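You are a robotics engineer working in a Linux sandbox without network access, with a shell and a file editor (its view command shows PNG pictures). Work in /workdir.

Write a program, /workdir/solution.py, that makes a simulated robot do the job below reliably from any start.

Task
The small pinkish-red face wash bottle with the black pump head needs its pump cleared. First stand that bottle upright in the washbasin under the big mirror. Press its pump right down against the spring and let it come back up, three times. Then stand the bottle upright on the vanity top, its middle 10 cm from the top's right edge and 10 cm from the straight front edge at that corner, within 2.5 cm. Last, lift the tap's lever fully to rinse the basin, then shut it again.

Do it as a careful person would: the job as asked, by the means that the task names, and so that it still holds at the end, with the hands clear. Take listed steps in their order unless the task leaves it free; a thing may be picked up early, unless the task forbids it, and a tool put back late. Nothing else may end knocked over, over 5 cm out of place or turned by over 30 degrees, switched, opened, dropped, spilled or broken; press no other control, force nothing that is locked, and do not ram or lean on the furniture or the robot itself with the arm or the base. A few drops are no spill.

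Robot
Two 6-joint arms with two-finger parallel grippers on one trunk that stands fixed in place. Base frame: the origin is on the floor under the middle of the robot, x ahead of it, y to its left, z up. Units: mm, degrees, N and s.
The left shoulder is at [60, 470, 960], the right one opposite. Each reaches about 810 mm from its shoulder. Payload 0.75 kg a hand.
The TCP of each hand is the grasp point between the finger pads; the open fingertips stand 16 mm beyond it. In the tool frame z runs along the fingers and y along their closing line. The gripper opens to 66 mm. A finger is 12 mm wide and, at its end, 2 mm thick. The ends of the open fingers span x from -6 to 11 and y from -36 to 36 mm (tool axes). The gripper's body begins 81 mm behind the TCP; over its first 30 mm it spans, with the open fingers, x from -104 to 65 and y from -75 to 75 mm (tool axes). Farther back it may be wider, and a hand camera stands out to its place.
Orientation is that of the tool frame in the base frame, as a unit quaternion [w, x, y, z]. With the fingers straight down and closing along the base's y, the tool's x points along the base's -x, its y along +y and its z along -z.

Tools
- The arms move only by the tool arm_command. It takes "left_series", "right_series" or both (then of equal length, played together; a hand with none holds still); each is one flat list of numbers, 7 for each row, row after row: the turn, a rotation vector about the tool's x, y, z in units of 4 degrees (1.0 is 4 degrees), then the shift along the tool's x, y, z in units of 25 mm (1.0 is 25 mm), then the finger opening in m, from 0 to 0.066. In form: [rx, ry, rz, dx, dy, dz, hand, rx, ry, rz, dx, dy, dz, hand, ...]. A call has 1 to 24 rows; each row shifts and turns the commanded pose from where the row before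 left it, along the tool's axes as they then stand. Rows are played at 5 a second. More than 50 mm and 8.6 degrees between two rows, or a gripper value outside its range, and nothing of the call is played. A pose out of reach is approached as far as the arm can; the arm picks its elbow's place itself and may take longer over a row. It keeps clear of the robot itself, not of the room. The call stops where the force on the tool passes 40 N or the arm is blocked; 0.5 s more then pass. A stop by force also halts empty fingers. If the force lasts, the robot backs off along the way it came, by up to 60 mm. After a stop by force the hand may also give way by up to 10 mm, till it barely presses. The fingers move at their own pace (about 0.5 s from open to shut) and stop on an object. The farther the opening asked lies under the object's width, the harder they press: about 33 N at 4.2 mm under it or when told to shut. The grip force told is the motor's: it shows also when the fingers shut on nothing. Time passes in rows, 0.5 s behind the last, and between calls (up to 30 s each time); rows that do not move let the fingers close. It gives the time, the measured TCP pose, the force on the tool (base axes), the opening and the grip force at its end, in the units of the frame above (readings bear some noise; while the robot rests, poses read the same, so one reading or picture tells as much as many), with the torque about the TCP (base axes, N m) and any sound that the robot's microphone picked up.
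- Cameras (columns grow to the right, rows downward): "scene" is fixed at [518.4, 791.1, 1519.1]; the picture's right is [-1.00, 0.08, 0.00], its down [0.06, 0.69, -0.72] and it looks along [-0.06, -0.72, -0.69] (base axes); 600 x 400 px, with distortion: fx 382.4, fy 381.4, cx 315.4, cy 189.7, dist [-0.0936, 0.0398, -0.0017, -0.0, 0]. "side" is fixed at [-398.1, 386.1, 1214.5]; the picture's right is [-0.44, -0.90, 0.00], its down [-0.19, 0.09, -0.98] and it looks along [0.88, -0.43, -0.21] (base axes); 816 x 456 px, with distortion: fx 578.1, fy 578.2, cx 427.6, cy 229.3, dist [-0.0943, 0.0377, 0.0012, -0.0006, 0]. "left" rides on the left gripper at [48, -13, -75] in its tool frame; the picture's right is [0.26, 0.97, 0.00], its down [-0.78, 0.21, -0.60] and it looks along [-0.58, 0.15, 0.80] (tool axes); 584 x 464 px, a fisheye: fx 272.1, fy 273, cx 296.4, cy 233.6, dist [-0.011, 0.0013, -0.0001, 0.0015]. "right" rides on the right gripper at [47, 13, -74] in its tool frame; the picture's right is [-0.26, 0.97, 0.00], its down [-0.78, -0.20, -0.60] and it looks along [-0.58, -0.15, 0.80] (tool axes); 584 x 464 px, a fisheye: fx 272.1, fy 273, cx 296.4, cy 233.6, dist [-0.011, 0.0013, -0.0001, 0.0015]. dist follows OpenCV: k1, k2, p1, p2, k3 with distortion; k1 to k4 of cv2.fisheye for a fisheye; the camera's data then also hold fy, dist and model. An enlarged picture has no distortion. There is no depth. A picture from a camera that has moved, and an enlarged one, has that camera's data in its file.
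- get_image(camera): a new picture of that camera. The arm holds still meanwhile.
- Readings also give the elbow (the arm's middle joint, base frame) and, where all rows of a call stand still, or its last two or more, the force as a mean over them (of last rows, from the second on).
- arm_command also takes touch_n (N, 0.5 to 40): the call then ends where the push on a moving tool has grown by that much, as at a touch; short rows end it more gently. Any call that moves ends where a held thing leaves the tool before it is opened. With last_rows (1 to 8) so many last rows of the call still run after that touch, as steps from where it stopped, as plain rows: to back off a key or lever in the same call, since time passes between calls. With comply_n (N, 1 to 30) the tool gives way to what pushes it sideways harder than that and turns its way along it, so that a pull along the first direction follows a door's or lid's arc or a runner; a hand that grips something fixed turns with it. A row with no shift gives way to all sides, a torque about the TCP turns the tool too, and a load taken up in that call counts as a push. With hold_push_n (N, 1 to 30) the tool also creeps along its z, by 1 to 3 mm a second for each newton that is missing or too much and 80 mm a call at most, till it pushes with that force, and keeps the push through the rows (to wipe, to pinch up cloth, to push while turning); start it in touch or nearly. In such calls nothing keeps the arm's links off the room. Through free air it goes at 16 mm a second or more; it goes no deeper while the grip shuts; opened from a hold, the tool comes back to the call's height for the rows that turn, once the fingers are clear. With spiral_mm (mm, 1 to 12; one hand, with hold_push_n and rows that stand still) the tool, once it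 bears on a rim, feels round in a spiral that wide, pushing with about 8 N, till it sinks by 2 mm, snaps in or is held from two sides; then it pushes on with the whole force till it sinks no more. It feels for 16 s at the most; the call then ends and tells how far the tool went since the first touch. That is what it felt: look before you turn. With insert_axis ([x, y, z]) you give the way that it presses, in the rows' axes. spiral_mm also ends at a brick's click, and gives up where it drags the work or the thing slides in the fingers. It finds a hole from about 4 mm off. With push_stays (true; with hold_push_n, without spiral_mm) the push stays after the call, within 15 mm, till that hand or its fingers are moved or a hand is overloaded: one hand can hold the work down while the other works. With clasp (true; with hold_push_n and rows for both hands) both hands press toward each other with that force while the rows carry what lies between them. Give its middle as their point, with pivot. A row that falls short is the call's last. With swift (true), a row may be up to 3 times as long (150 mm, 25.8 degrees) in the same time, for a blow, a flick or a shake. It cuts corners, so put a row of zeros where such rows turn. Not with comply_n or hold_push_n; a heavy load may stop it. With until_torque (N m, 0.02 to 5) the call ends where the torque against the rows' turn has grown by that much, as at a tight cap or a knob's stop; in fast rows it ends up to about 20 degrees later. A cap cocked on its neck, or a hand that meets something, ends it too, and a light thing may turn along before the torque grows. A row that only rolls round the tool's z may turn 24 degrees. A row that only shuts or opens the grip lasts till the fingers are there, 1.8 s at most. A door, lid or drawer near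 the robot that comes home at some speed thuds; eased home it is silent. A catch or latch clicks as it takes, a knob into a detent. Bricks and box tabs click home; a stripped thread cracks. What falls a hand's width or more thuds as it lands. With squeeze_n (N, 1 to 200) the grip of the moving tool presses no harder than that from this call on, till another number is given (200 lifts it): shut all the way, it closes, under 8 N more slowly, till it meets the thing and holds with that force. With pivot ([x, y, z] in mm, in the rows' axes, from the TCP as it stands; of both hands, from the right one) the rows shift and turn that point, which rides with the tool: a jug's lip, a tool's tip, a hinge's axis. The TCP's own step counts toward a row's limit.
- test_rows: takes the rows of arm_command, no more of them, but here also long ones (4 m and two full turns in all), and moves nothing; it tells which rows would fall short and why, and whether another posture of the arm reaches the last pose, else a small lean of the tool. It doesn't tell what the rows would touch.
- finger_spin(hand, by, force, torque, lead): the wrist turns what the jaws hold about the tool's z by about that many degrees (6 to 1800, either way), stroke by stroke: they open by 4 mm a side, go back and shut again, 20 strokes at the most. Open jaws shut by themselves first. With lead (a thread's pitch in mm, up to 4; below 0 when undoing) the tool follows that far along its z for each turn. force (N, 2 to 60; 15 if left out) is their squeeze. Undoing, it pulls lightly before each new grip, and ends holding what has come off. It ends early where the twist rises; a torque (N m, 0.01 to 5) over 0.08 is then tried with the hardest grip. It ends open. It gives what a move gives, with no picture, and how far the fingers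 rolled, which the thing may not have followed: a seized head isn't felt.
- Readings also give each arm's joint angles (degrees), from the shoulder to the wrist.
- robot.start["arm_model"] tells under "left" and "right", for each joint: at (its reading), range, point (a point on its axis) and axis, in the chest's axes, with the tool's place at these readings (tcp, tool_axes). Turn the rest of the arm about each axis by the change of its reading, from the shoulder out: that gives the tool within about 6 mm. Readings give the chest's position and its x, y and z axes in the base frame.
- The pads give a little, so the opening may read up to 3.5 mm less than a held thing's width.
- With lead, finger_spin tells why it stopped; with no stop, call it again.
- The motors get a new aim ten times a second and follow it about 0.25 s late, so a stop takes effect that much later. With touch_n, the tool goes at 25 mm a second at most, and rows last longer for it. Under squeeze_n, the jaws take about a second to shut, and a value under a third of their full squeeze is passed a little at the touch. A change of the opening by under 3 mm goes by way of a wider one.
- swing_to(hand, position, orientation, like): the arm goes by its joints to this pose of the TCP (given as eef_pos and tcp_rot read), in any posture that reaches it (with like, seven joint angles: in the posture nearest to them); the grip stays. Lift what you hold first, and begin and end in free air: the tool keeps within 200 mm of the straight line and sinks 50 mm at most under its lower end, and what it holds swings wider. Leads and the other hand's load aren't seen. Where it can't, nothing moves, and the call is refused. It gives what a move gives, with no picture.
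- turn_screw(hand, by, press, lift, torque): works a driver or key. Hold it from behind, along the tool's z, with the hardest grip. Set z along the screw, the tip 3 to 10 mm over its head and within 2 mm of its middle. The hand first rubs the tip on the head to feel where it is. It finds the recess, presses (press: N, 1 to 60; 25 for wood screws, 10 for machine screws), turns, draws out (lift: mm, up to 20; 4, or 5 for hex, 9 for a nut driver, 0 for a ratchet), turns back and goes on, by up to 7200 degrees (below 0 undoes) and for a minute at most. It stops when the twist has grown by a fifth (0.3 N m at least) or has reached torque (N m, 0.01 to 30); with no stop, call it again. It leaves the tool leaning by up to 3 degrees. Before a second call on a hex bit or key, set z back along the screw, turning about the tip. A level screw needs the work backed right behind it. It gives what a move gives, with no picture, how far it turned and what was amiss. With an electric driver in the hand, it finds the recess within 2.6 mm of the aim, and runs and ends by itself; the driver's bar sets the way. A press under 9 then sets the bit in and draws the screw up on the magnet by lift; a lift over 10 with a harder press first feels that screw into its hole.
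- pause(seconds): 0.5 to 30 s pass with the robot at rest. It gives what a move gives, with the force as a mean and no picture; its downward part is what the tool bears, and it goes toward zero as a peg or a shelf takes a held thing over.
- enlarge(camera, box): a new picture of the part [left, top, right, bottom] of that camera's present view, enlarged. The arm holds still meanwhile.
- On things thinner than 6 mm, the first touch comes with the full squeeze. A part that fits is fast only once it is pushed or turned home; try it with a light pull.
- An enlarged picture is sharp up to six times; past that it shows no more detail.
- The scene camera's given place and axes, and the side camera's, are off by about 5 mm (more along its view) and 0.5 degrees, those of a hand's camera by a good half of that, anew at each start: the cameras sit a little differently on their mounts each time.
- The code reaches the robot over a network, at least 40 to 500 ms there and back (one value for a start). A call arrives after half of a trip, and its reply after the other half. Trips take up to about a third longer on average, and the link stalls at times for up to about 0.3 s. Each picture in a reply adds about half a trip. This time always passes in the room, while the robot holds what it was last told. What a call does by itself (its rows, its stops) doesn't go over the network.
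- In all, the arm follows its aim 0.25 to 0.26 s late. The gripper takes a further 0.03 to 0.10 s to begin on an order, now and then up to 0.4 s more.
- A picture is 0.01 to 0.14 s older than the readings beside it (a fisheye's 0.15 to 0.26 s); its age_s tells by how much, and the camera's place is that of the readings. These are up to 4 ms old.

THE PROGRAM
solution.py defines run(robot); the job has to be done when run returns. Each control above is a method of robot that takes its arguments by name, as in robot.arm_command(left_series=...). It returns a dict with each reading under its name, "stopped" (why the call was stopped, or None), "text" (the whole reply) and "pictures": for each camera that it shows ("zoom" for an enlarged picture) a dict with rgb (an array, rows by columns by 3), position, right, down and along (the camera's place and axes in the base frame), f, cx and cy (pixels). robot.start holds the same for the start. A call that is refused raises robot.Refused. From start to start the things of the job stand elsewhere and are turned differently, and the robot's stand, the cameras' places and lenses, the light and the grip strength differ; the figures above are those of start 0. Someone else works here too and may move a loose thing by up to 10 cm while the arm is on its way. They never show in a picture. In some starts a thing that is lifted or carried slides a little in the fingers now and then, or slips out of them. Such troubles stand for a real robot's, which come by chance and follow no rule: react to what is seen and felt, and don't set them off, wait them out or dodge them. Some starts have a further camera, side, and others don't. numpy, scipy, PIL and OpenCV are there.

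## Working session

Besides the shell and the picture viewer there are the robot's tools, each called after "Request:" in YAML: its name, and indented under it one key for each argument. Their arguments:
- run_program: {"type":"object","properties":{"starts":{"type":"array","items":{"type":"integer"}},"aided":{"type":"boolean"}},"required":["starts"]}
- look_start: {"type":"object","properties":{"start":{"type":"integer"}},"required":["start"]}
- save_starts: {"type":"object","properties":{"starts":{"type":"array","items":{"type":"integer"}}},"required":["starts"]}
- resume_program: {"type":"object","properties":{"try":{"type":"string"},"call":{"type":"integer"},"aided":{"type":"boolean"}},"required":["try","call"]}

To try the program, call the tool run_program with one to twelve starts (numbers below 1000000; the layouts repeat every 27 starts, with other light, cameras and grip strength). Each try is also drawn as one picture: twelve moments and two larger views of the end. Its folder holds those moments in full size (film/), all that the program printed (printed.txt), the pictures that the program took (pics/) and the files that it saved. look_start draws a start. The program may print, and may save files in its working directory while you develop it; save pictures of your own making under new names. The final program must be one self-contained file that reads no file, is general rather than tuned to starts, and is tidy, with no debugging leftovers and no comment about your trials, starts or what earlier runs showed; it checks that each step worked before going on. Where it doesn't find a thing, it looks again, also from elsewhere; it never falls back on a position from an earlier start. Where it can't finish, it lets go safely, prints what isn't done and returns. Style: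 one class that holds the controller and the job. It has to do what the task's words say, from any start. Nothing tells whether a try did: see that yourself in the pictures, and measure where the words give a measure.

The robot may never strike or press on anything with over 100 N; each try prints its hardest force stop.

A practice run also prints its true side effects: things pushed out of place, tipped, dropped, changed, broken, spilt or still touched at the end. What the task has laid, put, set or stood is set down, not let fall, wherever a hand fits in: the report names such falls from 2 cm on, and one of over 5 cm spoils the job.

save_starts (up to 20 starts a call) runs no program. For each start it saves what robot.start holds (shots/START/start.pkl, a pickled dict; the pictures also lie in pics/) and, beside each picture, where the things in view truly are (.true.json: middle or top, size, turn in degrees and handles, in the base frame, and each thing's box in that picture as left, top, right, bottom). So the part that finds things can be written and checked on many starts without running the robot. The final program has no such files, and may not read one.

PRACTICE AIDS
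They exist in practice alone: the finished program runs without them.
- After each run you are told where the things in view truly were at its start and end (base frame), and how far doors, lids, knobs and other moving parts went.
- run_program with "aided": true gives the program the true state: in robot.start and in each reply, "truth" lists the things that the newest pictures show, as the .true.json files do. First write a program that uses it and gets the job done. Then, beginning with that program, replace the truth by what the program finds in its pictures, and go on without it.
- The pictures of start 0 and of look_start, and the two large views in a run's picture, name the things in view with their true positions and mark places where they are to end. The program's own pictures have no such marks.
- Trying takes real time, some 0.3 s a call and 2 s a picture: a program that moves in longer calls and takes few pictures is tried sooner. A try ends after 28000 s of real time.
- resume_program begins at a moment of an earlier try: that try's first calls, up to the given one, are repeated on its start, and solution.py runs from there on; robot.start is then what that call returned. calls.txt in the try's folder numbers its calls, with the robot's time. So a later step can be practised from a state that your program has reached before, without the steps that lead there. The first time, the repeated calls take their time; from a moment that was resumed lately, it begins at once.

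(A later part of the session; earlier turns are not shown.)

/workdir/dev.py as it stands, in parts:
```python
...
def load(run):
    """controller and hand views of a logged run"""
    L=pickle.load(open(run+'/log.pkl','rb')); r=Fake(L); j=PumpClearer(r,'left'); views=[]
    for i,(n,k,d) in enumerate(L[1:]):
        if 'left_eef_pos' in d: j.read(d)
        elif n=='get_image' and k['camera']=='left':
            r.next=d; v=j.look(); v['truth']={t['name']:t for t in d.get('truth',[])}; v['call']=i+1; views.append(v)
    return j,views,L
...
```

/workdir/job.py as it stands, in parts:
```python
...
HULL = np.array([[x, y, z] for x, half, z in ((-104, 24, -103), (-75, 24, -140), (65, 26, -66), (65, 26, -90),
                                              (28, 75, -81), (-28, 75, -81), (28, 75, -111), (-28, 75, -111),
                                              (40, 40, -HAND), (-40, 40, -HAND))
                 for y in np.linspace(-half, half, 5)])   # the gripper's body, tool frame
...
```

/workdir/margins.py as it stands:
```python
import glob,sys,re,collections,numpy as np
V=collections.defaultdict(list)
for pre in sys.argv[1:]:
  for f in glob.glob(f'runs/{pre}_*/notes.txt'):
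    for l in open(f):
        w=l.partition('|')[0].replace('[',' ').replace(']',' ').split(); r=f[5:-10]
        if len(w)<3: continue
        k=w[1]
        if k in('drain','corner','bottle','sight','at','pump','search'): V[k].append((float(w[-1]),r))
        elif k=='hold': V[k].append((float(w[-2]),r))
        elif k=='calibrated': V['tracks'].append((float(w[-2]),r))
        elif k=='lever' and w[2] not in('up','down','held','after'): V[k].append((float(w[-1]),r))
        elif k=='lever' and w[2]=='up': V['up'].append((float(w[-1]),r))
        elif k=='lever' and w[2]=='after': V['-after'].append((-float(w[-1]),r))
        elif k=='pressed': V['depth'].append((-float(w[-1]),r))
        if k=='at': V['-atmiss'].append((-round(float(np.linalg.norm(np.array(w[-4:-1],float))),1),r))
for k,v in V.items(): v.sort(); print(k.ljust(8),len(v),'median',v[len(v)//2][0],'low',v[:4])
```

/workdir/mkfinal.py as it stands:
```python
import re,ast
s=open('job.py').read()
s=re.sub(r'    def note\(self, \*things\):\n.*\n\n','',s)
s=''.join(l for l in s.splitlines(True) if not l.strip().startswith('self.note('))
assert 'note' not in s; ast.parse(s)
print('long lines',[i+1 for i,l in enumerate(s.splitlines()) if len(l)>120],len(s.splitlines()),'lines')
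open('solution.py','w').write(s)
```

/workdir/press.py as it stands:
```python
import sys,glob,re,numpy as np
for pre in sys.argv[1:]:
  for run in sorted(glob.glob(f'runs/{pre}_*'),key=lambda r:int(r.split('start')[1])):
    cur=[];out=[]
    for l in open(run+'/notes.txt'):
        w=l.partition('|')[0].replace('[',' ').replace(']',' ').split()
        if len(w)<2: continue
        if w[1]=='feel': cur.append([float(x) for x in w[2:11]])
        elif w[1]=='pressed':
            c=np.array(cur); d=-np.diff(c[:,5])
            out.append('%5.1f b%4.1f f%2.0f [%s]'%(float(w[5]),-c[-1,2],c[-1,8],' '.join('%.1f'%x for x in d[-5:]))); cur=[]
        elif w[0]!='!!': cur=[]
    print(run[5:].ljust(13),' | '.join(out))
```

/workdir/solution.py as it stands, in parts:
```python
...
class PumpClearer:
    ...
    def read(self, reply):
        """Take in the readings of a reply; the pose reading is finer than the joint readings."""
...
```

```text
truly, parts that move: face wash bottle pump slides from 0 (shut) to 13 (open) mm: -0 at the start, -0 to 13 on the way, -0 at the end; washbasin tap lever turns from 0 (shut) to 28 (open) degrees: -0 at the start, -0 to 28 on the way, -0 at the end; lotion bottle pump slides from 0 (shut) to 13 (open) mm: -0 at the start, -0 to -0 on the way, -0 at the end; hair claw jaw turns from 0 (shut) to 50 (open) degrees: -0 at the start, -0 to -0 on the way, -0 at the end; hand lotion bottle pump slides from 0 (shut) to 13 (open) mm: -0 at the start, -0 to -0 on the way, -0 at the end; micellar water bottle pump slides from 0 (shut) to 13 (open) mm: -0 at the start, -0 to -0 on the way, -0 at the end; mouth rinse bottle flip lid turns from 0 (shut) to 150 (open) degrees: -0 at the start, -0 to -0 on the way, -0 at the end; hand soap bottle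 pump slides from 0 (shut) to 13 (open) mm: -0 at the start, -0 to -0 on the way, -0 at the end

start 207: the program ran to its end; ended at 351 s after 194 calls; force stops 0; side effects: none; picture: runs/021_start207/film.png
truly, at the start (base frame, mm): face wash bottle middle [533.0, 12.0, 898.0], turned -161.0 degrees; washbasin top [488.0, 345.0, 722.0], turned -90.0 degrees; face wash bottle pump middle [531.0, 18.0, 992.0], slid to -0.0 (shut 0.0, open 13.0); vanity right top top [500.0, -50.0, 830.0], turned -90.0 degrees; washbasin tap lever middle [677.0, 348.0, 937.0], turned to -0.0 degrees (shut 0.0, open 28.0); deodorant can cap middle [524.0, -498.0, 961.0], turned -80.0 degrees; sun spray bottle cap middle [518.0, -588.0, 946.0], turned -90.0 degrees; lotion bottle pump middle [567.0, -376.0, 993.0], slid to -0.0 (shut 0.0, open 13.0); deodorant can cap middle [518.0, -412.0, 856.0], turned -90.0 degrees; deodorant can middle [524.0, -498.0, 863.0], turned -80.0 degrees; hairspray can cap middle [622.0, -500.0, 951.0], turned -90.0 degrees; sun spray bottle middle [518.0, -588.0, 856.0], turned -90.0 degrees; lotion bottle pump middle [666.0, -368.0, 1033.0], slid to -0.0 (shut 0.0, open 13.0); dry shampoo can cap middle [678.0, -555.0, 991.0], turned -90.0 degrees; lotion bottle middle [574.0, -378.0, 866.0], turned -105.0 degrees; deodorant can middle [518.0, -412.0, 811.0], turned -90.0 degrees
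truly, at the end (base frame, mm): face wash bottle middle [476.0, -61.0, 898.0], turned -169.0 degrees; washbasin top [488.0, 345.0, 722.0], turned -90.0 degrees; face wash bottle pump middle [475.0, -54.0, 992.0], slid to -0.0 (shut 0.0, open 13.0); vanity right top top [500.0, -50.0, 830.0], turned -90.0 degrees; washbasin tap lever middle [677.0, 348.0, 937.0], turned to -0.0 degrees (shut 0.0, open 28.0); deodorant can cap middle [524.0, -498.0, 961.0], turned -80.0 degrees; sun spray bottle cap middle [518.0, -588.0, 946.0], turned -90.0 degrees; lotion bottle pump middle [567.0, -376.0, 993.0], slid to -0.0 (shut 0.0, open 13.0); deodorant can cap middle [518.0, -412.0, 856.0], turned -90.0 degrees; deodorant can middle [524.0, -498.0, 863.0], turned -80.0 degrees; hairspray can cap middle [622.0, -500.0, 951.0], turned -90.0 degrees; sun spray bottle middle [518.0, -588.0, 856.0], turned -90.0 degrees; lotion bottle pump middle [666.0, -368.0, 1033.0], slid to -0.0 (shut 0.0, open 13.0); dry shampoo can cap middle [678.0, -555.0, 991.0], turned -90.0 degrees; lotion bottle middle [574.0, -378.0, 866.0], turned -105.0 degrees; deodorant can middle [518.0, -412.0, 811.0], turned -90.0 degrees
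truly, parts that move: face wash bottle pump slides from 0 (shut) to 13 (open) mm: -0 at the start, -0 to 13 on the way, -0 at the end; washbasin tap lever turns from 0 (shut) to 28 (open) degrees: -0 at the start, -0 to 28 on the way, -0 at the end; lotion bottle pump slides from 0 (shut) to 13 (open) mm: -0 at the start, -0 to -0 on the way, -0 at the end; hair claw jaw turns from 0 (shut) to 50 (open) degrees: -0 at the start, -0 to -0 on the way, -0 at the end; hand lotion bottle pump slides from 0 (shut) to 13 (open) mm: -0 at the start, -0 to -0 on the way, -0 at the end; micellar water bottle pump slides from 0 (shut) to 13 (open) mm: -0 at the start, -0 to -0 on the way, -0 at the end; mouth rinse bottle flip lid turns from 0 (shut) to 150 (open) degrees: -0 at the start, -0 to -0 on the way, -0 at the end; hand soap bottle pump slides from 0 (shut) to 13 (open) mm: -0 at the start, -0 to -0 on the way, -0 at the end

start 208: the program ran to its end; ended at 288 s after 193 calls; force stops 0; side effects: none; picture: runs/021_start208/film.png
truly, at the start (base frame, mm): face wash bottle middle [531.0, -40.0, 898.0], turned 179.0 degrees; washbasin top [488.0, 295.0, 722.0], turned -90.0 degrees; face wash bottle pump middle [531.0, -33.0, 992.0], slid to -0.0 (shut 0.0, open 13.0); vanity right top top [500.0, -100.0, 830.0], turned -90.0 degrees; washbasin tap lever middle [677.0, 298.0, 937.0], turned to -0.0 degrees (shut 0.0, open 28.0); deodorant can cap middle [524.0, -548.0, 961.0], turned -80.0 degrees; lotion bottle pump middle [567.0, -426.0, 993.0], slid to -0.0 (shut 0.0, open 13.0); sun spray bottle cap middle [518.0, -638.0, 946.0], turned -90.0 degrees; deodorant can cap middle [518.0, -462.0, 856.0], turned -90.0 degrees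; deodorant can middle [524.0, -548.0, 863.0], turned -80.0 degrees; hairspray can cap middle [622.0, -550.0, 951.0], turned -90.0 degrees; lotion bottle pump middle [666.0, -418.0, 1033.0], slid to -0.0 (shut 0.0, open 13.0); lotion bottle middle [574.0, -428.0, 866.0], turned -105.0 degrees; sun spray bottle middle [518.0, -638.0, 856.0], turned -90.0 degrees; deodorant can middle [518.0, -462.0, 811.0], turned -90.0 degrees; dry shampoo can cap middle [678.0, -605.0, 991.0], turned -90.0 degrees
truly, at the end (base frame, mm): face wash bottle middle [476.0, -112.0, 898.0], turned 178.0 degrees; washbasin top [488.0, 295.0, 722.0], turned -90.0 degrees; face wash bottle pump middle [476.0, -105.0, 992.0], slid to -0.0 (shut 0.0, open 13.0); vanity right top top [500.0, -100.0, 830.0], turned -90.0 degrees; washbasin tap lever middle [677.0, 298.0, 937.0], turned to -0.0 degrees (shut 0.0, open 28.0); deodorant can cap middle [524.0, -548.0, 961.0], turned -80.0 degrees; lotion bottle pump middle [567.0, -426.0, 993.0], slid to -0.0 (shut 0.0, open 13.0); sun spray bottle cap middle [518.0, -638.0, 946.0], turned -90.0 degrees; deodorant can cap middle [518.0, -462.0, 856.0], turned -90.0 degrees; deodorant can middle [524.0, -548.0, 863.0], turned -80.0 degrees; hairspray can cap middle [622.0, -550.0, 951.0], turned -90.0 degrees; lotion bottle pump middle [666.0, -418.0, 1033.0], slid to -0.0 (shut 0.0, open 13.0); lotion bottle middle [574.0, -428.0, 866.0], turned -105.0 degrees; sun spray bottle middle [518.0, -638.0, 856.0], turned -90.0 degrees; deodorant can middle [518.0, -462.0, 811.0], turned -90.0 degrees; dry shampoo can cap middle [678.0, -605.0, 991.0], turned -90.0 degrees
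truly, parts that move: face wash bottle pump slides from 0 (shut) to 13 (open) mm: -0 at the start, -0 to 13 on the way, -0 at the end; washbasin tap lever turns from 0 (shut) to 28 (open) degrees: -0 at the start, -0 to 28 on the way, -0 at the end; lotion bottle pump slides from 0 (shut) to 13 (open) mm: -0 at the start, -0 to -0 on the way, -0 at the end; hair claw jaw turns from 0 (shut) to 50 (open) degrees: -0 at the start, -0 to -0 on the way, -0 at the end; hand lotion bottle pump slides from 0 (shut) to 13 (open) mm: -0 at the start, -0 to -0 on the way, -0 at the end; micellar water bottle pump slides from 0 (shut) to 13 (open) mm: -0 at the start, -0 to -0 on the way, -0 at the end; mouth rinse bottle flip lid turns from 0 (shut) to 150 (open) degrees: -0 at the start, -0 to -0 on the way, -0 at the end

start 209: the program ran to its end; ended at 264 s after 185 calls; force stops 0; side effects: none; picture: runs/021_start209/film.png
truly, at the start (base frame, mm): face wash bottle middle [534.0, 3.0, 898.0], turned 167.0 degrees; washbasin top [488.0, 345.0, 722.0], turned -90.0 degrees; face wash bottle pump middle [536.0, 10.0, 992.0], slid to -0.0 (shut 0.0, open 13.0); vanity right top top [500.0, -50.0, 830.0], turned -90.0 degrees; washbasin tap lever middle [677.0, 348.0, 937.0], turned to -0.0 degrees (shut 0.0, open 28.0); deodorant can cap middle [524.0, -498.0, 961.0], turned -80.0 degrees; sun spray bottle cap middle [518.0, -588.0, 946.0], turned -90.0 degrees; lotion bottle pump middle [567.0, -376.0, 993.0], slid to -0.0 (shut 0.0, open 13.0); deodorant can cap middle [518.0, -412.0, 856.0], turned -90.0 degrees; deodorant can middle [524.0, -498.0, 863.0], turned -80.0 degrees; hairspray can cap middle [622.0, -500.0, 951.0],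 turned -90.0 degrees; sun spray bottle middle [518.0, -588.0, 856.0], turned -90.0 degrees; lotion bottle pump middle [666.0, -368.0, 1033.0], slid to -0.0 (shut 0.0, open 13.0); dry shampoo can cap middle [678.0, -555.0, 991.0], turned -90.0 degrees; lotion bottle middle [574.0, -378.0, 866.0], turned -105.0 degrees; deodorant can middle [518.0, -412.0, 811.0], turned -90.0 degrees
truly, at the end (base frame, mm): face wash bottle middle [477.0, -61.0, 898.0], turned 162.0 degrees; washbasin top [488.0, 345.0, 722.0], turned -90.0 degrees; face wash bottle pump middle [479.0, -54.0, 992.0], slid to -0.0 (shut 0.0, open 13.0); vanity right top top [500.0, -50.0, 830.0], turned -90.0 degrees; washbasin tap lever middle [677.0, 348.0, 937.0], turned to -0.0 degrees (shut 0.0, open 28.0); deodorant can cap middle [524.0, -498.0, 961.0], turned -80.0 degrees; sun spray bottle cap middle [518.0, -588.0, 946.0], turned -90.0 degrees; lotion bottle pump middle [567.0, -376.0, 993.0], slid to -0.0 (shut 0.0, open 13.0); deodorant can cap middle [518.0, -412.0, 856.0], turned -90.0 degrees; deodorant can middle [524.0, -498.0, 863.0], turned -80.0 degrees; hairspray can cap middle [622.0, -500.0, 951.0], turned -90.0 degrees; sun spray bottle middle [518.0, -588.0, 856.0], turned -90.0 degrees; lotion bottle pump middle [666.0, -368.0, 1033.0], slid to -0.0 (shut 0.0, open 13.0); dry shampoo can cap middle [678.0, -555.0, 991.0], turned -90.0 degrees; lotion bottle middle [574.0, -378.0, 866.0], turned -105.0 degrees; deodorant can middle [518.0, -412.0, 811.0], turned -90.0 degrees
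truly, parts that move: face wash bottle pump slides from 0 (shut) to 13 (open) mm: -0 at the start, -0 to 13 on the way, -0 at the end; washbasin tap lever turns from 0 (shut) to 28 (open) degrees: -0 at the start, -0 to 28 on the way, -0 at the end; lotion bottle pump slides from 0 (shut) to 13 (open) mm: -0 at the start, -0 to -0 on the way, -0 at the end; hair claw jaw turns from 0 (shut) to 50 (open) degrees: -0 at the start, -0 to -0 on the way, -0 at the end; hand lotion bottle pump slides from 0 (shut) to 13 (open) mm: -0 at the start, -0 to -0 on the way, -0 at the end; micellar water bottle pump slides from 0 (shut) to 13 (open) mm: -0 at the start, -0 to -0 on the way, -0 at the end; mouth rinse bottle flip lid turns from 0 (shut) to 150 (open) degrees: -0 at the start, -0 to -0 on the way, -0 at the end; hand soap bottle pump slides from 0 (shut) to 13 (open) mm: -0 at the start, -0 to -0 on the way, -0 at the end

start 210: the program ran to its end; ended at 329 s after 205 calls; force stops 0; side effects: none; picture: runs/021_start210/film.png
truly, at the start (base frame, mm): face wash bottle middle [531.0, -97.0, 898.0], turned 92.0 degrees; washbasin top [488.0, 245.0, 722.0], turned -90.0 degrees; face wash bottle pump middle [538.0, -97.0, 992.0], slid to -0.0 (shut 0.0, open 13.0); vanity right top top [500.0, -150.0, 830.0], turned -90.0 degrees; washbasin tap lever middle [677.0, 248.0, 937.0], turned to -0.0 degrees (shut 0.0, open 28.0); toothbrush middle [601.0, -157.0, 938.0], turned 175.0 degrees; toothbrush middle [606.0, -141.0, 938.0], turned 153.0 degrees; toothbrush middle [602.0, -174.0, 938.0], turned -165.0 degrees; toothbrush middle [610.0, -191.0, 938.0], turned -141.0 degrees; mouth rinse bottle flip lid middle [654.0, -191.0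, 1000.0], turned to -0.0 degrees (shut 0.0, open 150.0); toothbrush middle [623.0, -203.0, 938.0], turned -122.0 degrees; toothpaste tube middle [636.0, -133.0, 920.0], turned -15.0 degrees; toothbrush middle [672.0, -122.0, 938.0], turned 60.0 degrees
truly, at the end (base frame, mm): face wash bottle middle [475.0, -162.0, 898.0], turned 98.0 degrees; washbasin top [488.0, 245.0, 722.0], turned -90.0 degrees; face wash bottle pump middle [482.0, -161.0, 992.0], slid to -0.0 (shut 0.0, open 13.0); vanity right top top [500.0, -150.0, 830.0], turned -90.0 degrees; washbasin tap lever middle [677.0, 248.0, 937.0], turned to -0.0 degrees (shut 0.0, open 28.0); toothbrush middle [601.0, -157.0, 938.0], turned 175.0 degrees; toothbrush middle [606.0, -141.0, 938.0], turned 153.0 degrees; toothbrush middle [602.0, -174.0, 938.0], turned -165.0 degrees; toothbrush middle [610.0, -191.0, 938.0], turned -141.0 degrees; mouth rinse bottle flip lid middle [654.0, -191.0, 1000.0], turned to -0.0 degrees (shut 0.0, open 150.0); toothbrush middle [623.0, -203.0, 938.0], turned -122.0 degrees; toothpaste tube middle [636.0, -133.0, 920.0], turned -15.0 degrees; toothbrush middle [672.0, -122.0, 938.0], turned 60.0 degrees
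truly, parts that move: face wash bottle pump slides from 0 (shut) to 13 (open) mm: -0 at the start, -0 to 13 on the way, -0 at the end; washbasin tap lever turns from 0 (shut) to 28 (open) degrees: -0 at the start, -0 to 28 on the way, -0 at the end; mouth rinse bottle flip lid turns from 0 (shut) to 150 (open) degrees: -0 at the start, -0 to -0 on the way, -0 at the end; hand lotion bottle pump slides from 0 (shut) to 13 (open) mm: -0 at the start, -0 to -0 on the way, -0 at the end; hair claw jaw turns from 0 (shut) to 50 (open) degrees: -0 at the start, -0 to -0 on the way, -0 at the end; micellar water bottle pump slides from 0 (shut) to 13 (open) mm: -0 at the start, -0 to -0 on the way, -0 at the end; hand soap bottle pump slides from 0 (shut) to 13 (open) mm: -0 at the start, -0 to -0 on the way, -0 at the end

start 211: the program ran to its end; ended at 326 s after 185 calls; force stops 0; side effects: none; picture: runs/021_start211/film.png
truly, at the start (base frame, mm): face wash bottle middle [532.0, 28.0, 898.0], turned -96.0 degrees; washbasin top [488.0, 345.0, 722.0], turned -90.0 degrees; face wash bottle pump middle [525.0, 29.0, 992.0], slid to -0.0 (shut 0.0, open 13.0); vanity right top top [500.0, -50.0, 830.0], turned -90.0 degrees; washbasin tap lever middle [677.0, 348.0, 937.0], turned to -0.0 degrees (shut 0.0, open 28.0); deodorant can cap middle [524.0, -498.0, 961.0], turned -80.0 degrees; sun spray bottle cap middle [518.0, -588.0, 946.0], turned -90.0 degrees; lotion bottle pump middle [567.0, -376.0, 993.0], slid to -0.0 (shut 0.0, open 13.0); deodorant can cap middle [518.0, -412.0, 856.0], turned -90.0 degrees; deodorant can middle [524.0, -498.0, 863.0], turned -80.0 degrees; hairspray can cap middle [622.0, -500.0, 951.0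], turned -90.0 degrees; lotion bottle pump middle [666.0, -368.0, 1033.0], slid to -0.0 (shut 0.0, open 13.0); sun spray bottle middle [518.0, -588.0, 856.0], turned -90.0 degrees; lotion bottle middle [574.0, -378.0, 866.0], turned -105.0 degrees; dry shampoo can cap middle [678.0, -555.0, 991.0], turned -90.0 degrees; deodorant can middle [518.0, -412.0, 811.0], turned -90.0 degrees
truly, at the end (base frame, mm): face wash bottle middle [477.0, -62.0, 898.0], turned -102.0 degrees; washbasin top [488.0, 345.0, 722.0], turned -90.0 degrees; face wash bottle pump middle [470.0, -61.0, 992.0], slid to -0.0 (shut 0.0, open 13.0); vanity right top top [500.0, -50.0, 830.0], turned -90.0 degrees; washbasin tap lever middle [677.0, 348.0, 937.0], turned to -0.0 degrees (shut 0.0, open 28.0); deodorant can cap middle [524.0, -498.0, 961.0], turned -80.0 degrees; sun spray bottle cap middle [518.0, -588.0, 946.0], turned -90.0 degrees; lotion bottle pump middle [567.0, -376.0, 993.0], slid to -0.0 (shut 0.0, open 13.0); deodorant can cap middle [518.0, -412.0, 856.0], turned -90.0 degrees; deodorant can middle [524.0, -498.0, 863.0], turned -80.0 degrees; hairspray can cap middle [622.0, -500.0, 951.0], turned -90.0 degrees; lotion bottle pump middle [666.0, -368.0, 1033.0], slid to -0.0 (shut 0.0, open 13.0); sun spray bottle middle [518.0, -588.0, 856.0], turned -90.0 degrees; lotion bottle middle [574.0, -378.0, 866.0], turned -105.0 degrees; dry shampoo can cap middle [678.0, -555.0, 991.0], turned -90.0 degrees; deodorant can middle [518.0, -412.0, 811.0], turned -90.0 degrees
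truly, parts that move: face wash bottle pump slides from 0 (shut) to 13 (open) mm: -0 at the start, -0 to 13 on the way, -0 at the end; washbasin tap lever turns from 0 (shut) to 28 (open) degrees: -0 at the start, -0 to 28 on the way, -0 at the end; lotion bottle pump slides from 0 (shut) to 13 (open) mm: -0 at the start, -0 to -0 on the way, -0 at the end; hair claw jaw turns from 0 (shut) to 50 (open) degrees: -0 at the start, -0 to -0 on the way, -0 at the end; hand lotion bottle pump slides from 0 (shut) to 13 (open) mm: -0 at the start, -0 to -0 on the way, -0 at the end; micellar water bottle pump slides from 0 (shut) to 13 (open) mm: -0 at the start, -0 to -0 on the way, -0 at the end; mouth rinse bottle flip lid turns from 0 (shut) to 150 (open) degrees: -0 at the start, -0 to -0 on the way, -0 at the end; hand soap bottle pump slides from 0 (shut) to 13 (open) mm: -0 at the start, -0 to -0 on the way, -0 at the end
```

```bash
cd /workdir; cp job.py exp/job_v4.py; python3 brief.py 021 | sed 's/(tNone)//g; s/,tNone//g'; python3 press.py 021; python3 margins.py 021; cat runs/021_*/printed.txt | head
```

```text
021_start200 s.67 s.69 a.48 G48.8 h70/29/2 h70/28/0 h69/28/0 setT(1.) s.68 PT-13.2 PT-13.1 PT-13.2 s.68 s.67 a.43 G48.8 h66/28/2 h71/29/0 h71/29/1 setT(3.7) s.71 upT24.22 downT-0.11 after-0.4
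021_start201 s.58 s.61 a.41 G48.8 h67/28/3 h68/29/1 h69/31/2 setT(-2.3) s.58 PT-12.6 PT-12.8 PT-12.9 s.56 s.59 a.35 G48.3 h69/29/2 h70/31/2 h70/31/0 setT(3.1) s.6 upT24.52 downT-0.07 after-0.8
021_start202 s.59 s.62 a.44 G48.7 h67/28/2 h68/28/1 h72/31/4 setT(-1.) s.57 PT-12.6 PT-12.7 PT-12.6 s.58 s.57 a.4 G48.7 h68/28/3 h67/28/1 h67/28/0 setT(2.6) s.63 upT24.28 downT-1.56 after0.3
021_start203 s.67 s.69 a.53 G48.4 h71/30/1 h70/30/1 h72/31/1 setT(0.1) s.71 PT-12.9 PT-12.9 PT-12.8 s.7 s.67 a.44 G48.0 h68/26/4 h68/27/0 h68/27/1 setT(5.9) s.7 upT23.75 downT-1.22 after0.1
021_start204 s.62 s.66 a.52 G48.5 h69/30/0 h69/30/1 h69/30/2 setT(-0.6) s.64 PT-12.9 PT-12.8 PT-12.7 s.63 s.64 a.42 G48.2 h72/32/2 h70/30/3 h70/30/1 setT(3.6) s.67 upT24.96 downT-1.08 after-0.4
021_start205 s.64 s.68 a.49 G48.1 h70/30/1 h69/29/1 h69/29/1 setT(-0.1) s.68 PT-11.6 PT-11.7 PT-11.8 s.67 s.65 a.45 G47.4 h71/28/2 h71/30/2 h72/30/1 setT(0.3) s.69 upT23.96 downT-1.8 after-0.1
021_start206 s.63 s.69 a.54 G49.0 h70/31/1 h71/32/2 h70/32/1 setT(0.5) s.67 PT-12.3 PT-12.4 PT-12.5 s.69 s.67 a.49 G48.8 h69/28/2 h68/28/1 h69/27/1 setT(4.2) s.7 upT24.75 downT-0.99 after-0.1
021_start207 s.62 s.61 a.52 G48.7 h70/30/0 h71/31/2 h71/31/1 setT(-2.1) s.58 PT-13.3 PT-13.3 PT-13.3 s.62 s.59 a.43 G48.6 h70/31/1 h70/31/1 h71/31/0 setT(1.1) s.64 upT24.11 downT-1.52 after0.1
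021_start208 s.6 s.59 a.43 G48.6 h67/27/3 h68/28/1 h69/30/2 setT(-1.3) s.62 PT-12.5 PT-12.4 PT-12.2 s.59 s.58 a.42 G48.1 h68/27/4 h70/28/2 h71/29/1 setT(3.) s.65 upT24.64 downT-0.65 after-0.
021_start209 s.57 s.61 a.49 G48.4 h67/31/1 h68/29/2 h70/31/2 setT(-0.3) s.59 PT-11.5 PT-11.5 PT-11.4 s.58 s.57 a.44 G48.8 h69/31/0 h70/30/2 h69/30/1 setT(2.1) s.63 upT24.03 downT0.17 after0.
021_start210 s.65 s.69 a.54 G48.8 h73/31/1 h70/28/3 h72/31/3 setT(-2.2) s.69 PT-11.6 PT-11.6 PT-11.9 s.69 s.66 a.5 G48.6 h67/28/2 h68/31/3 h68/30/1 setT(-0.1) s.7 upT24.48 downT-1.54 after0.2
021_start211 s.64 s.67 a.5 G48.5 h68/29/1 h68/29/1 h69/30/1 setT(0.6) s.64 PT-12.1 PT-12. PT-12. s.63 s.67 a.45 G48.3 h71/32/2 h69/28/4 h69/28/1 setT(3.8) s.69 upT23.89 downT-1.21 after-0.2
021_start200  -13.2 b20.8 f30 [0.8 2.3 -0.3 0.2 -0.1] | -13.1 b17.4 f27 [1.8 2.0 0.9 -0.1 0.1] | -13.2 b17.3 f26 [2.1 2.4 1.1 0.3 -0.1]
021_start201  -12.6 b17.9 f22 [1.3 3.0 1.7 -0.0 -0.0] | -12.8 b21.2 f26 [2.1 2.2 0.3 0.1 -0.0] | -12.9 b21.1 f27 [1.2 3.2 0.4 0.3 -0.1]
021_start202  -12.6 b17.9 f27 [2.2 1.8 2.1 -0.3 -0.0] | -12.7 b21.3 f28 [1.4 2.1 0.4 -0.2 0.1] | -12.6 b21.4 f33 [1.7 2.3 -0.3 0.1 0.1]
021_start203  -12.9 b17.6 f24 [2.5 1.6 0.9 0.4 -0.0] | -12.9 b17.6 f27 [2.4 2.2 2.1 -0.1 -0.0] | -12.8 b17.7 f26 [1.6 2.1 1.8 -0.1 0.1]
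021_start204  -12.9 b17.6 f27 [3.0 2.0 1.5 0.1 -0.0] | -12.8 b17.7 f26 [2.1 1.9 1.2 -0.3 0.4] | -12.7 b17.8 f27 [1.6 3.1 1.1 -0.1 0.2]
021_start205  -11.6 b18.9 f26 [0.9 1.5 1.1 -0.0 -0.1] | -11.7 b18.8 f27 [0.8 1.8 2.0 -0.1 -0.1] | -11.8 b18.7 f26 [2.3 0.9 1.1 -0.1 0.1]
021_start206  -12.3 b18.2 f26 [1.8 3.3 0.1 -0.5 -0.0] | -12.4 b18.1 f27 [2.4 1.3 1.1 -0.0 -0.1] | -12.5 b18.0 f28 [2.0 2.7 1.3 -0.2 -0.1]
021_start207  -13.3 b20.7 f31 [1.3 2.1 0.6 -0.0 0.1] | -13.3 b17.2 f28 [3.1 1.0 1.6 0.1 0.1] | -13.3 b20.7 f31 [1.5 2.6 -0.2 -0.0 0.1]
021_start208  -12.5 b18.0 f27 [1.6 1.0 1.8 0.2 -0.0] | -12.4 b18.1 f26 [2.8 1.9 1.2 -0.1 -0.0] | -12.2 b18.3 f24 [1.4 2.2 1.0 -0.0 -0.3]
021_start209  -11.5 b19.0 f30 [2.3 1.0 0.8 -0.0 -0.0] | -11.5 b19.0 f29 [2.1 2.4 1.0 -0.1 -0.0] | -11.4 b19.1 f30 [2.1 1.8 0.7 -0.0 0.1]
021_start210  -11.6 b18.9 f25 [3.0 2.1 0.3 -0.0 -0.0] | -11.6 b18.9 f26 [1.5 1.8 0.6 -0.0 -0.0] | -11.9 b22.1 f26 [1.5 2.4 1.7 0.1 0.1]
021_start211  -12.1 b18.4 f29 [2.1 2.0 0.6 -0.0 0.1] | -12.0 b18.5 f29 [1.4 2.8 -0.0 0.2 -0.0] | -12.0 b18.5 f30 [1.4 1.2 1.1 0.1 -0.0]
tracks   12 median 684.0 low [(524.0, '021_start203'), (564.0, '021_start209'), (600.0, '021_start201'), (620.0, '021_start205')]
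drain    12 median 0.69 low [(0.64, '021_start208'), (0.65, '021_start206'), (0.66, '021_start200'), (0.67, '021_start202')]
corner   12 median 0.84 low [(0.69, '021_start210'), (0.77, '021_start205'), (0.78, '021_start208'), (0.81, '021_start201')]
bottle   12 median 0.57 low [(0.52, '021_start210'), (0.53, '021_start204'), (0.54, '021_start207'), (0.54, '021_start211')]
sight    72 median 0.64 low [(0.56, '021_start201'), (0.57, '021_start202'), (0.57, '021_start202'), (0.57, '021_start209')]
at       24 median 0.45 low [(0.35, '021_start201'), (0.4, '021_start202'), (0.41, '021_start201'), (0.42, '021_start204')]
-atmiss  24 median -2.8 low [(-4.8, '021_start200'), (-4.4, '021_start208'), (-4.2, '021_start208'), (-4.0, '021_start205')]
hold     72 median 0.5 low [(0.41, '021_start201'), (0.41, '021_start202'), (0.42, '021_start202'), (0.44, '021_start200')]
pump     12 median 0.54 low [(0.45, '021_start207'), (0.48, '021_start201'), (0.49, '021_start209'), (0.5, '021_start202')]
depth    36 median 12.6 low [(11.4, '021_start209'), (11.5, '021_start209'), (11.5, '021_start209'), (11.6, '021_start205')]
lever    24 median 0.64 low [(0.6, '021_start207'), (0.6, '021_start208'), (0.6, '021_start208'), (0.61, '021_start200')]
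up       12 median 24.28 low [(23.75, '021_start203'), (23.89, '021_start211'), (23.96, '021_start205'), (24.03, '021_start209')]
-after   12 median 0.1 low [(-0.3, '021_start202'), (-0.2, '021_start210'), (-0.1, '021_start203'), (-0.1, '021_start207')]
```

View /workdir/runs/021_start210/film.png

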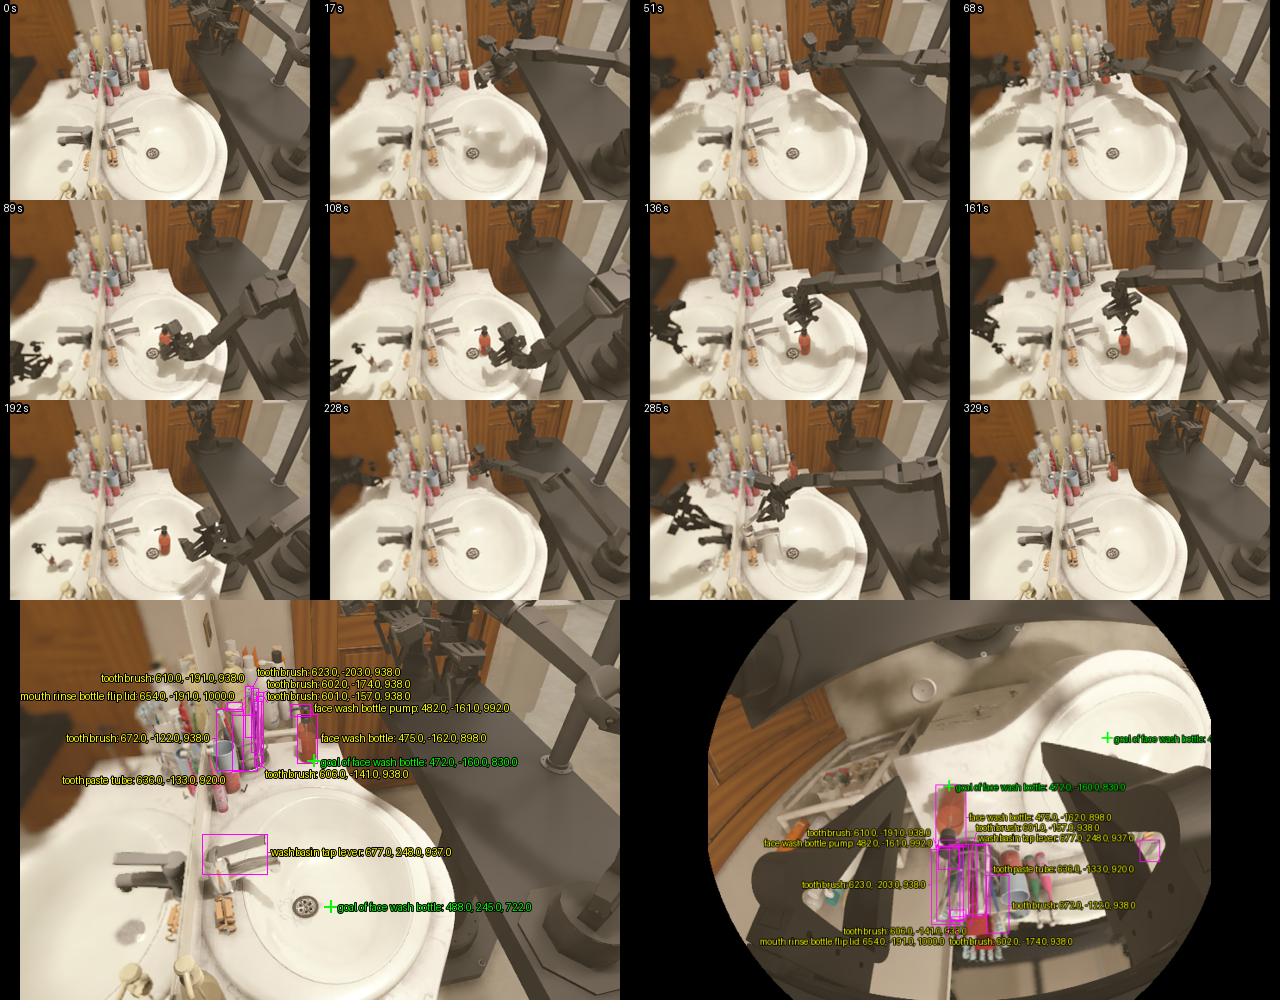

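```bash
cd /workdir && for r in runs/021_*; do echo -n "${r#runs/021_} "; grep -m2 -h " bottle \[\| sight" $r/notes.txt | grep -o "\[[^]]*\]" | tr '\n' ' '; echo; done; python3 mkfinal.py; python3 - <<'E'
import ast,collections
src=open('solution.py').read(); t=ast.parse(src)
# unused names: module constants, methods, local variables
loads=collections.Counter(n.id for n in ast.walk(t) if isinstance(n,ast.Name) and isinstance(n.ctx,ast.Load))
attrs=collections.Counter(n.attr for n in ast.walk(t) if isinstance(n,ast.Attribute) and isinstance(n.ctx,ast.Load))
for n in t.body:
    if isinstance(n,ast.Assign):
        for x in ast.walk(n.targets[0]):
            if isinstance(x,ast.Name) and not loads[x.id]: print('unused const',x.id)
    if isinstance(n,ast.FunctionDef) and not loads[n.name]: print('unused fn',n.name)
    if isinstance(n,ast.ClassDef):
        for f in n.body:
            if isinstance(f,ast.FunctionDef):
                if not attrs[f.name]: print('unused method',f.name)
                L={x.id for x in ast.walk(f) if isinstance(x,ast.Name) and isinstance(x.ctx,ast.Load)}
                for x in ast.walk(f):
                    if isinstance(x,ast.Name) and isinstance(x.ctx,ast.Store) and x.id not in L and x.id!='_': print('unused local',f.name,x.id)
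                    if isinstance(x,ast.arg) and x.arg not in L: print('unused arg',f.name,x.arg)
                    if isinstance(x,ast.Attribute) and isinstance(x.ctx,ast.Store) and not attrs[x.attr]: print('unused attr',x.attr)
E
grep -n "print\|open(\|truth" solution.py
```

```text
start200 [536.8  15.2 829.5] [536.2  13.8 829.8] 
start201 [586.3 -29.7 832.9] [584.5 -29.7 834.6] 
start202 [534.8  14.2 828.4] [534.4  12.1 827.6] 
start203 [533.3  11.9 824.1] [535.6   7.1 822. ] 
start204 [524.7  13.9 825.6] [526.2  11.3 824.4] 
start205 [516.1 -88.6 826.8] [515.8 -91.6 826.2] 
start206 [539.9  -0.9 825.8] [540.7  -5.4 824.3] 
start207 [546.6  24.2 830.8] [547.7  21.  829.8] 
start208 [543.2 -38.2 823.3] [544.2 -41.8 822. ] 
start209 [544.3   6.5 827.8] [546.    0.6 825. ] 
start210 [554.  -82.7 823.8] [554.8 -82.7 825.4] 
start211 [542.6  39.1 832.1] [543.6  36.4 831.1] 
long lines [] 1014 lines
unused method __init__
unused fn run
1005:                print(f"Not done: {'; '.join(name for _, name in steps[i:])} ({trouble}).")
1010:            print(f"Not done: take the hand clear ({trouble}).")
```

```bash
cd /workdir && cat > clear.py <<'E'
import pickle,glob,sys,numpy as np,job
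from job import *
np.set_printoptions(precision=0,suppress=True,linewidth=200)
def pose(d,h): return np.array(d[h+'_eef_pos']),Rotation.from_quat(np.roll(d[h+'_tcp_rot'],-1)).as_matrix()
H=np.vstack([HULL,[[0,y,z] for y in(-36,36) for z in(16,-30,-60)]])
S={}
for f in glob.glob('shots/*/start.pkl'):
    d=pickle.load(open(f,'rb')); S[int(f.split('/')[1])]=d
print(sorted((tuple(np.round(d['right_eef_pos'],-1).astype(int).tolist()),tuple(np.round(d['left_eef_pos'],-1).astype(int).tolist()),k) for k,d in S.items() if k<27))
for pre in sys.argv[1:]:
  for run in sorted(glob.glob(f'runs/{pre}_*')):
    L=pickle.load(open(run+'/log.pkl','rb')); p,R=pose(L[0][2],'right'); B=p+H@R.T; best=(1e9,)
    for i,(n,k,d) in enumerate(L):
        if 'left_eef_pos' not in d: continue
        q,Q=pose(d,'left'); A=q+H@Q.T; m=np.linalg.norm(A[:,None]-B[None],axis=2).min()
        if m<best[0]: best=(m,i,q)
    if best[0]<200: print(run,p,round(best[0]),best[1:])
E
python3 clear.py 010 011 015 021
```

```text
[((300, -470, 1160), (260, 140, 1160), 3), ((300, -470, 1160), (270, 230, 1150), 20), ((300, -470, 1160), (270, 230, 1160), 26), ((300, -470, 1160), (270, 230, 1180), 23), ((300, -470, 1160), (280, 210, 1150), 0), ((300, -470, 1160), (280, 210, 1150), 13), ((300, -470, 1160), (280, 210, 1150), 21), ((300, -470, 1160), (280, 210, 1150), 22), ((300, -470, 1160), (280, 210, 1160), 8), ((300, -470, 1160), (280, 210, 1160), 15), ((300, -470, 1160), (280, 210, 1160), 19), ((300, -470, 1160), (280, 210, 1180), 14), ((300, -470, 1160), (280, 220, 1150), 1), ((300, -470, 1160), (280, 220, 1160), 5), ((300, -470, 1160), (280, 220, 1160), 18), ((300, -470, 1160), (290, 300, 1160), 25), ((300, -470, 1160), (290, 300, 1180), 7), ((300, -470, 1160), (290, 300, 1180), 17), ((300, -470, 1160), (300, 190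, 1150), 16), ((300, -470, 1160), (300, 190, 1160), 12), ((300, -470, 1160), (300, 200, 1160), 9), ((300, -470, 1160), (300, 300, 1160), 2), ((300, -470, 1160), (300, 300, 1160), 6), ((300, -470, 1160), (310, 290, 1160), 10), ((300, -470, 1160), (310, 330, 1160), 4), ((300, -470, 1160), (320, 270, 1160), 11), ((300, -470, 1160), (330, 370, 1160), 24)]
runs/021_start210 [ 281.  -74. 1153.] 20 (17, array([ 331.,   90., 1108.]))
```

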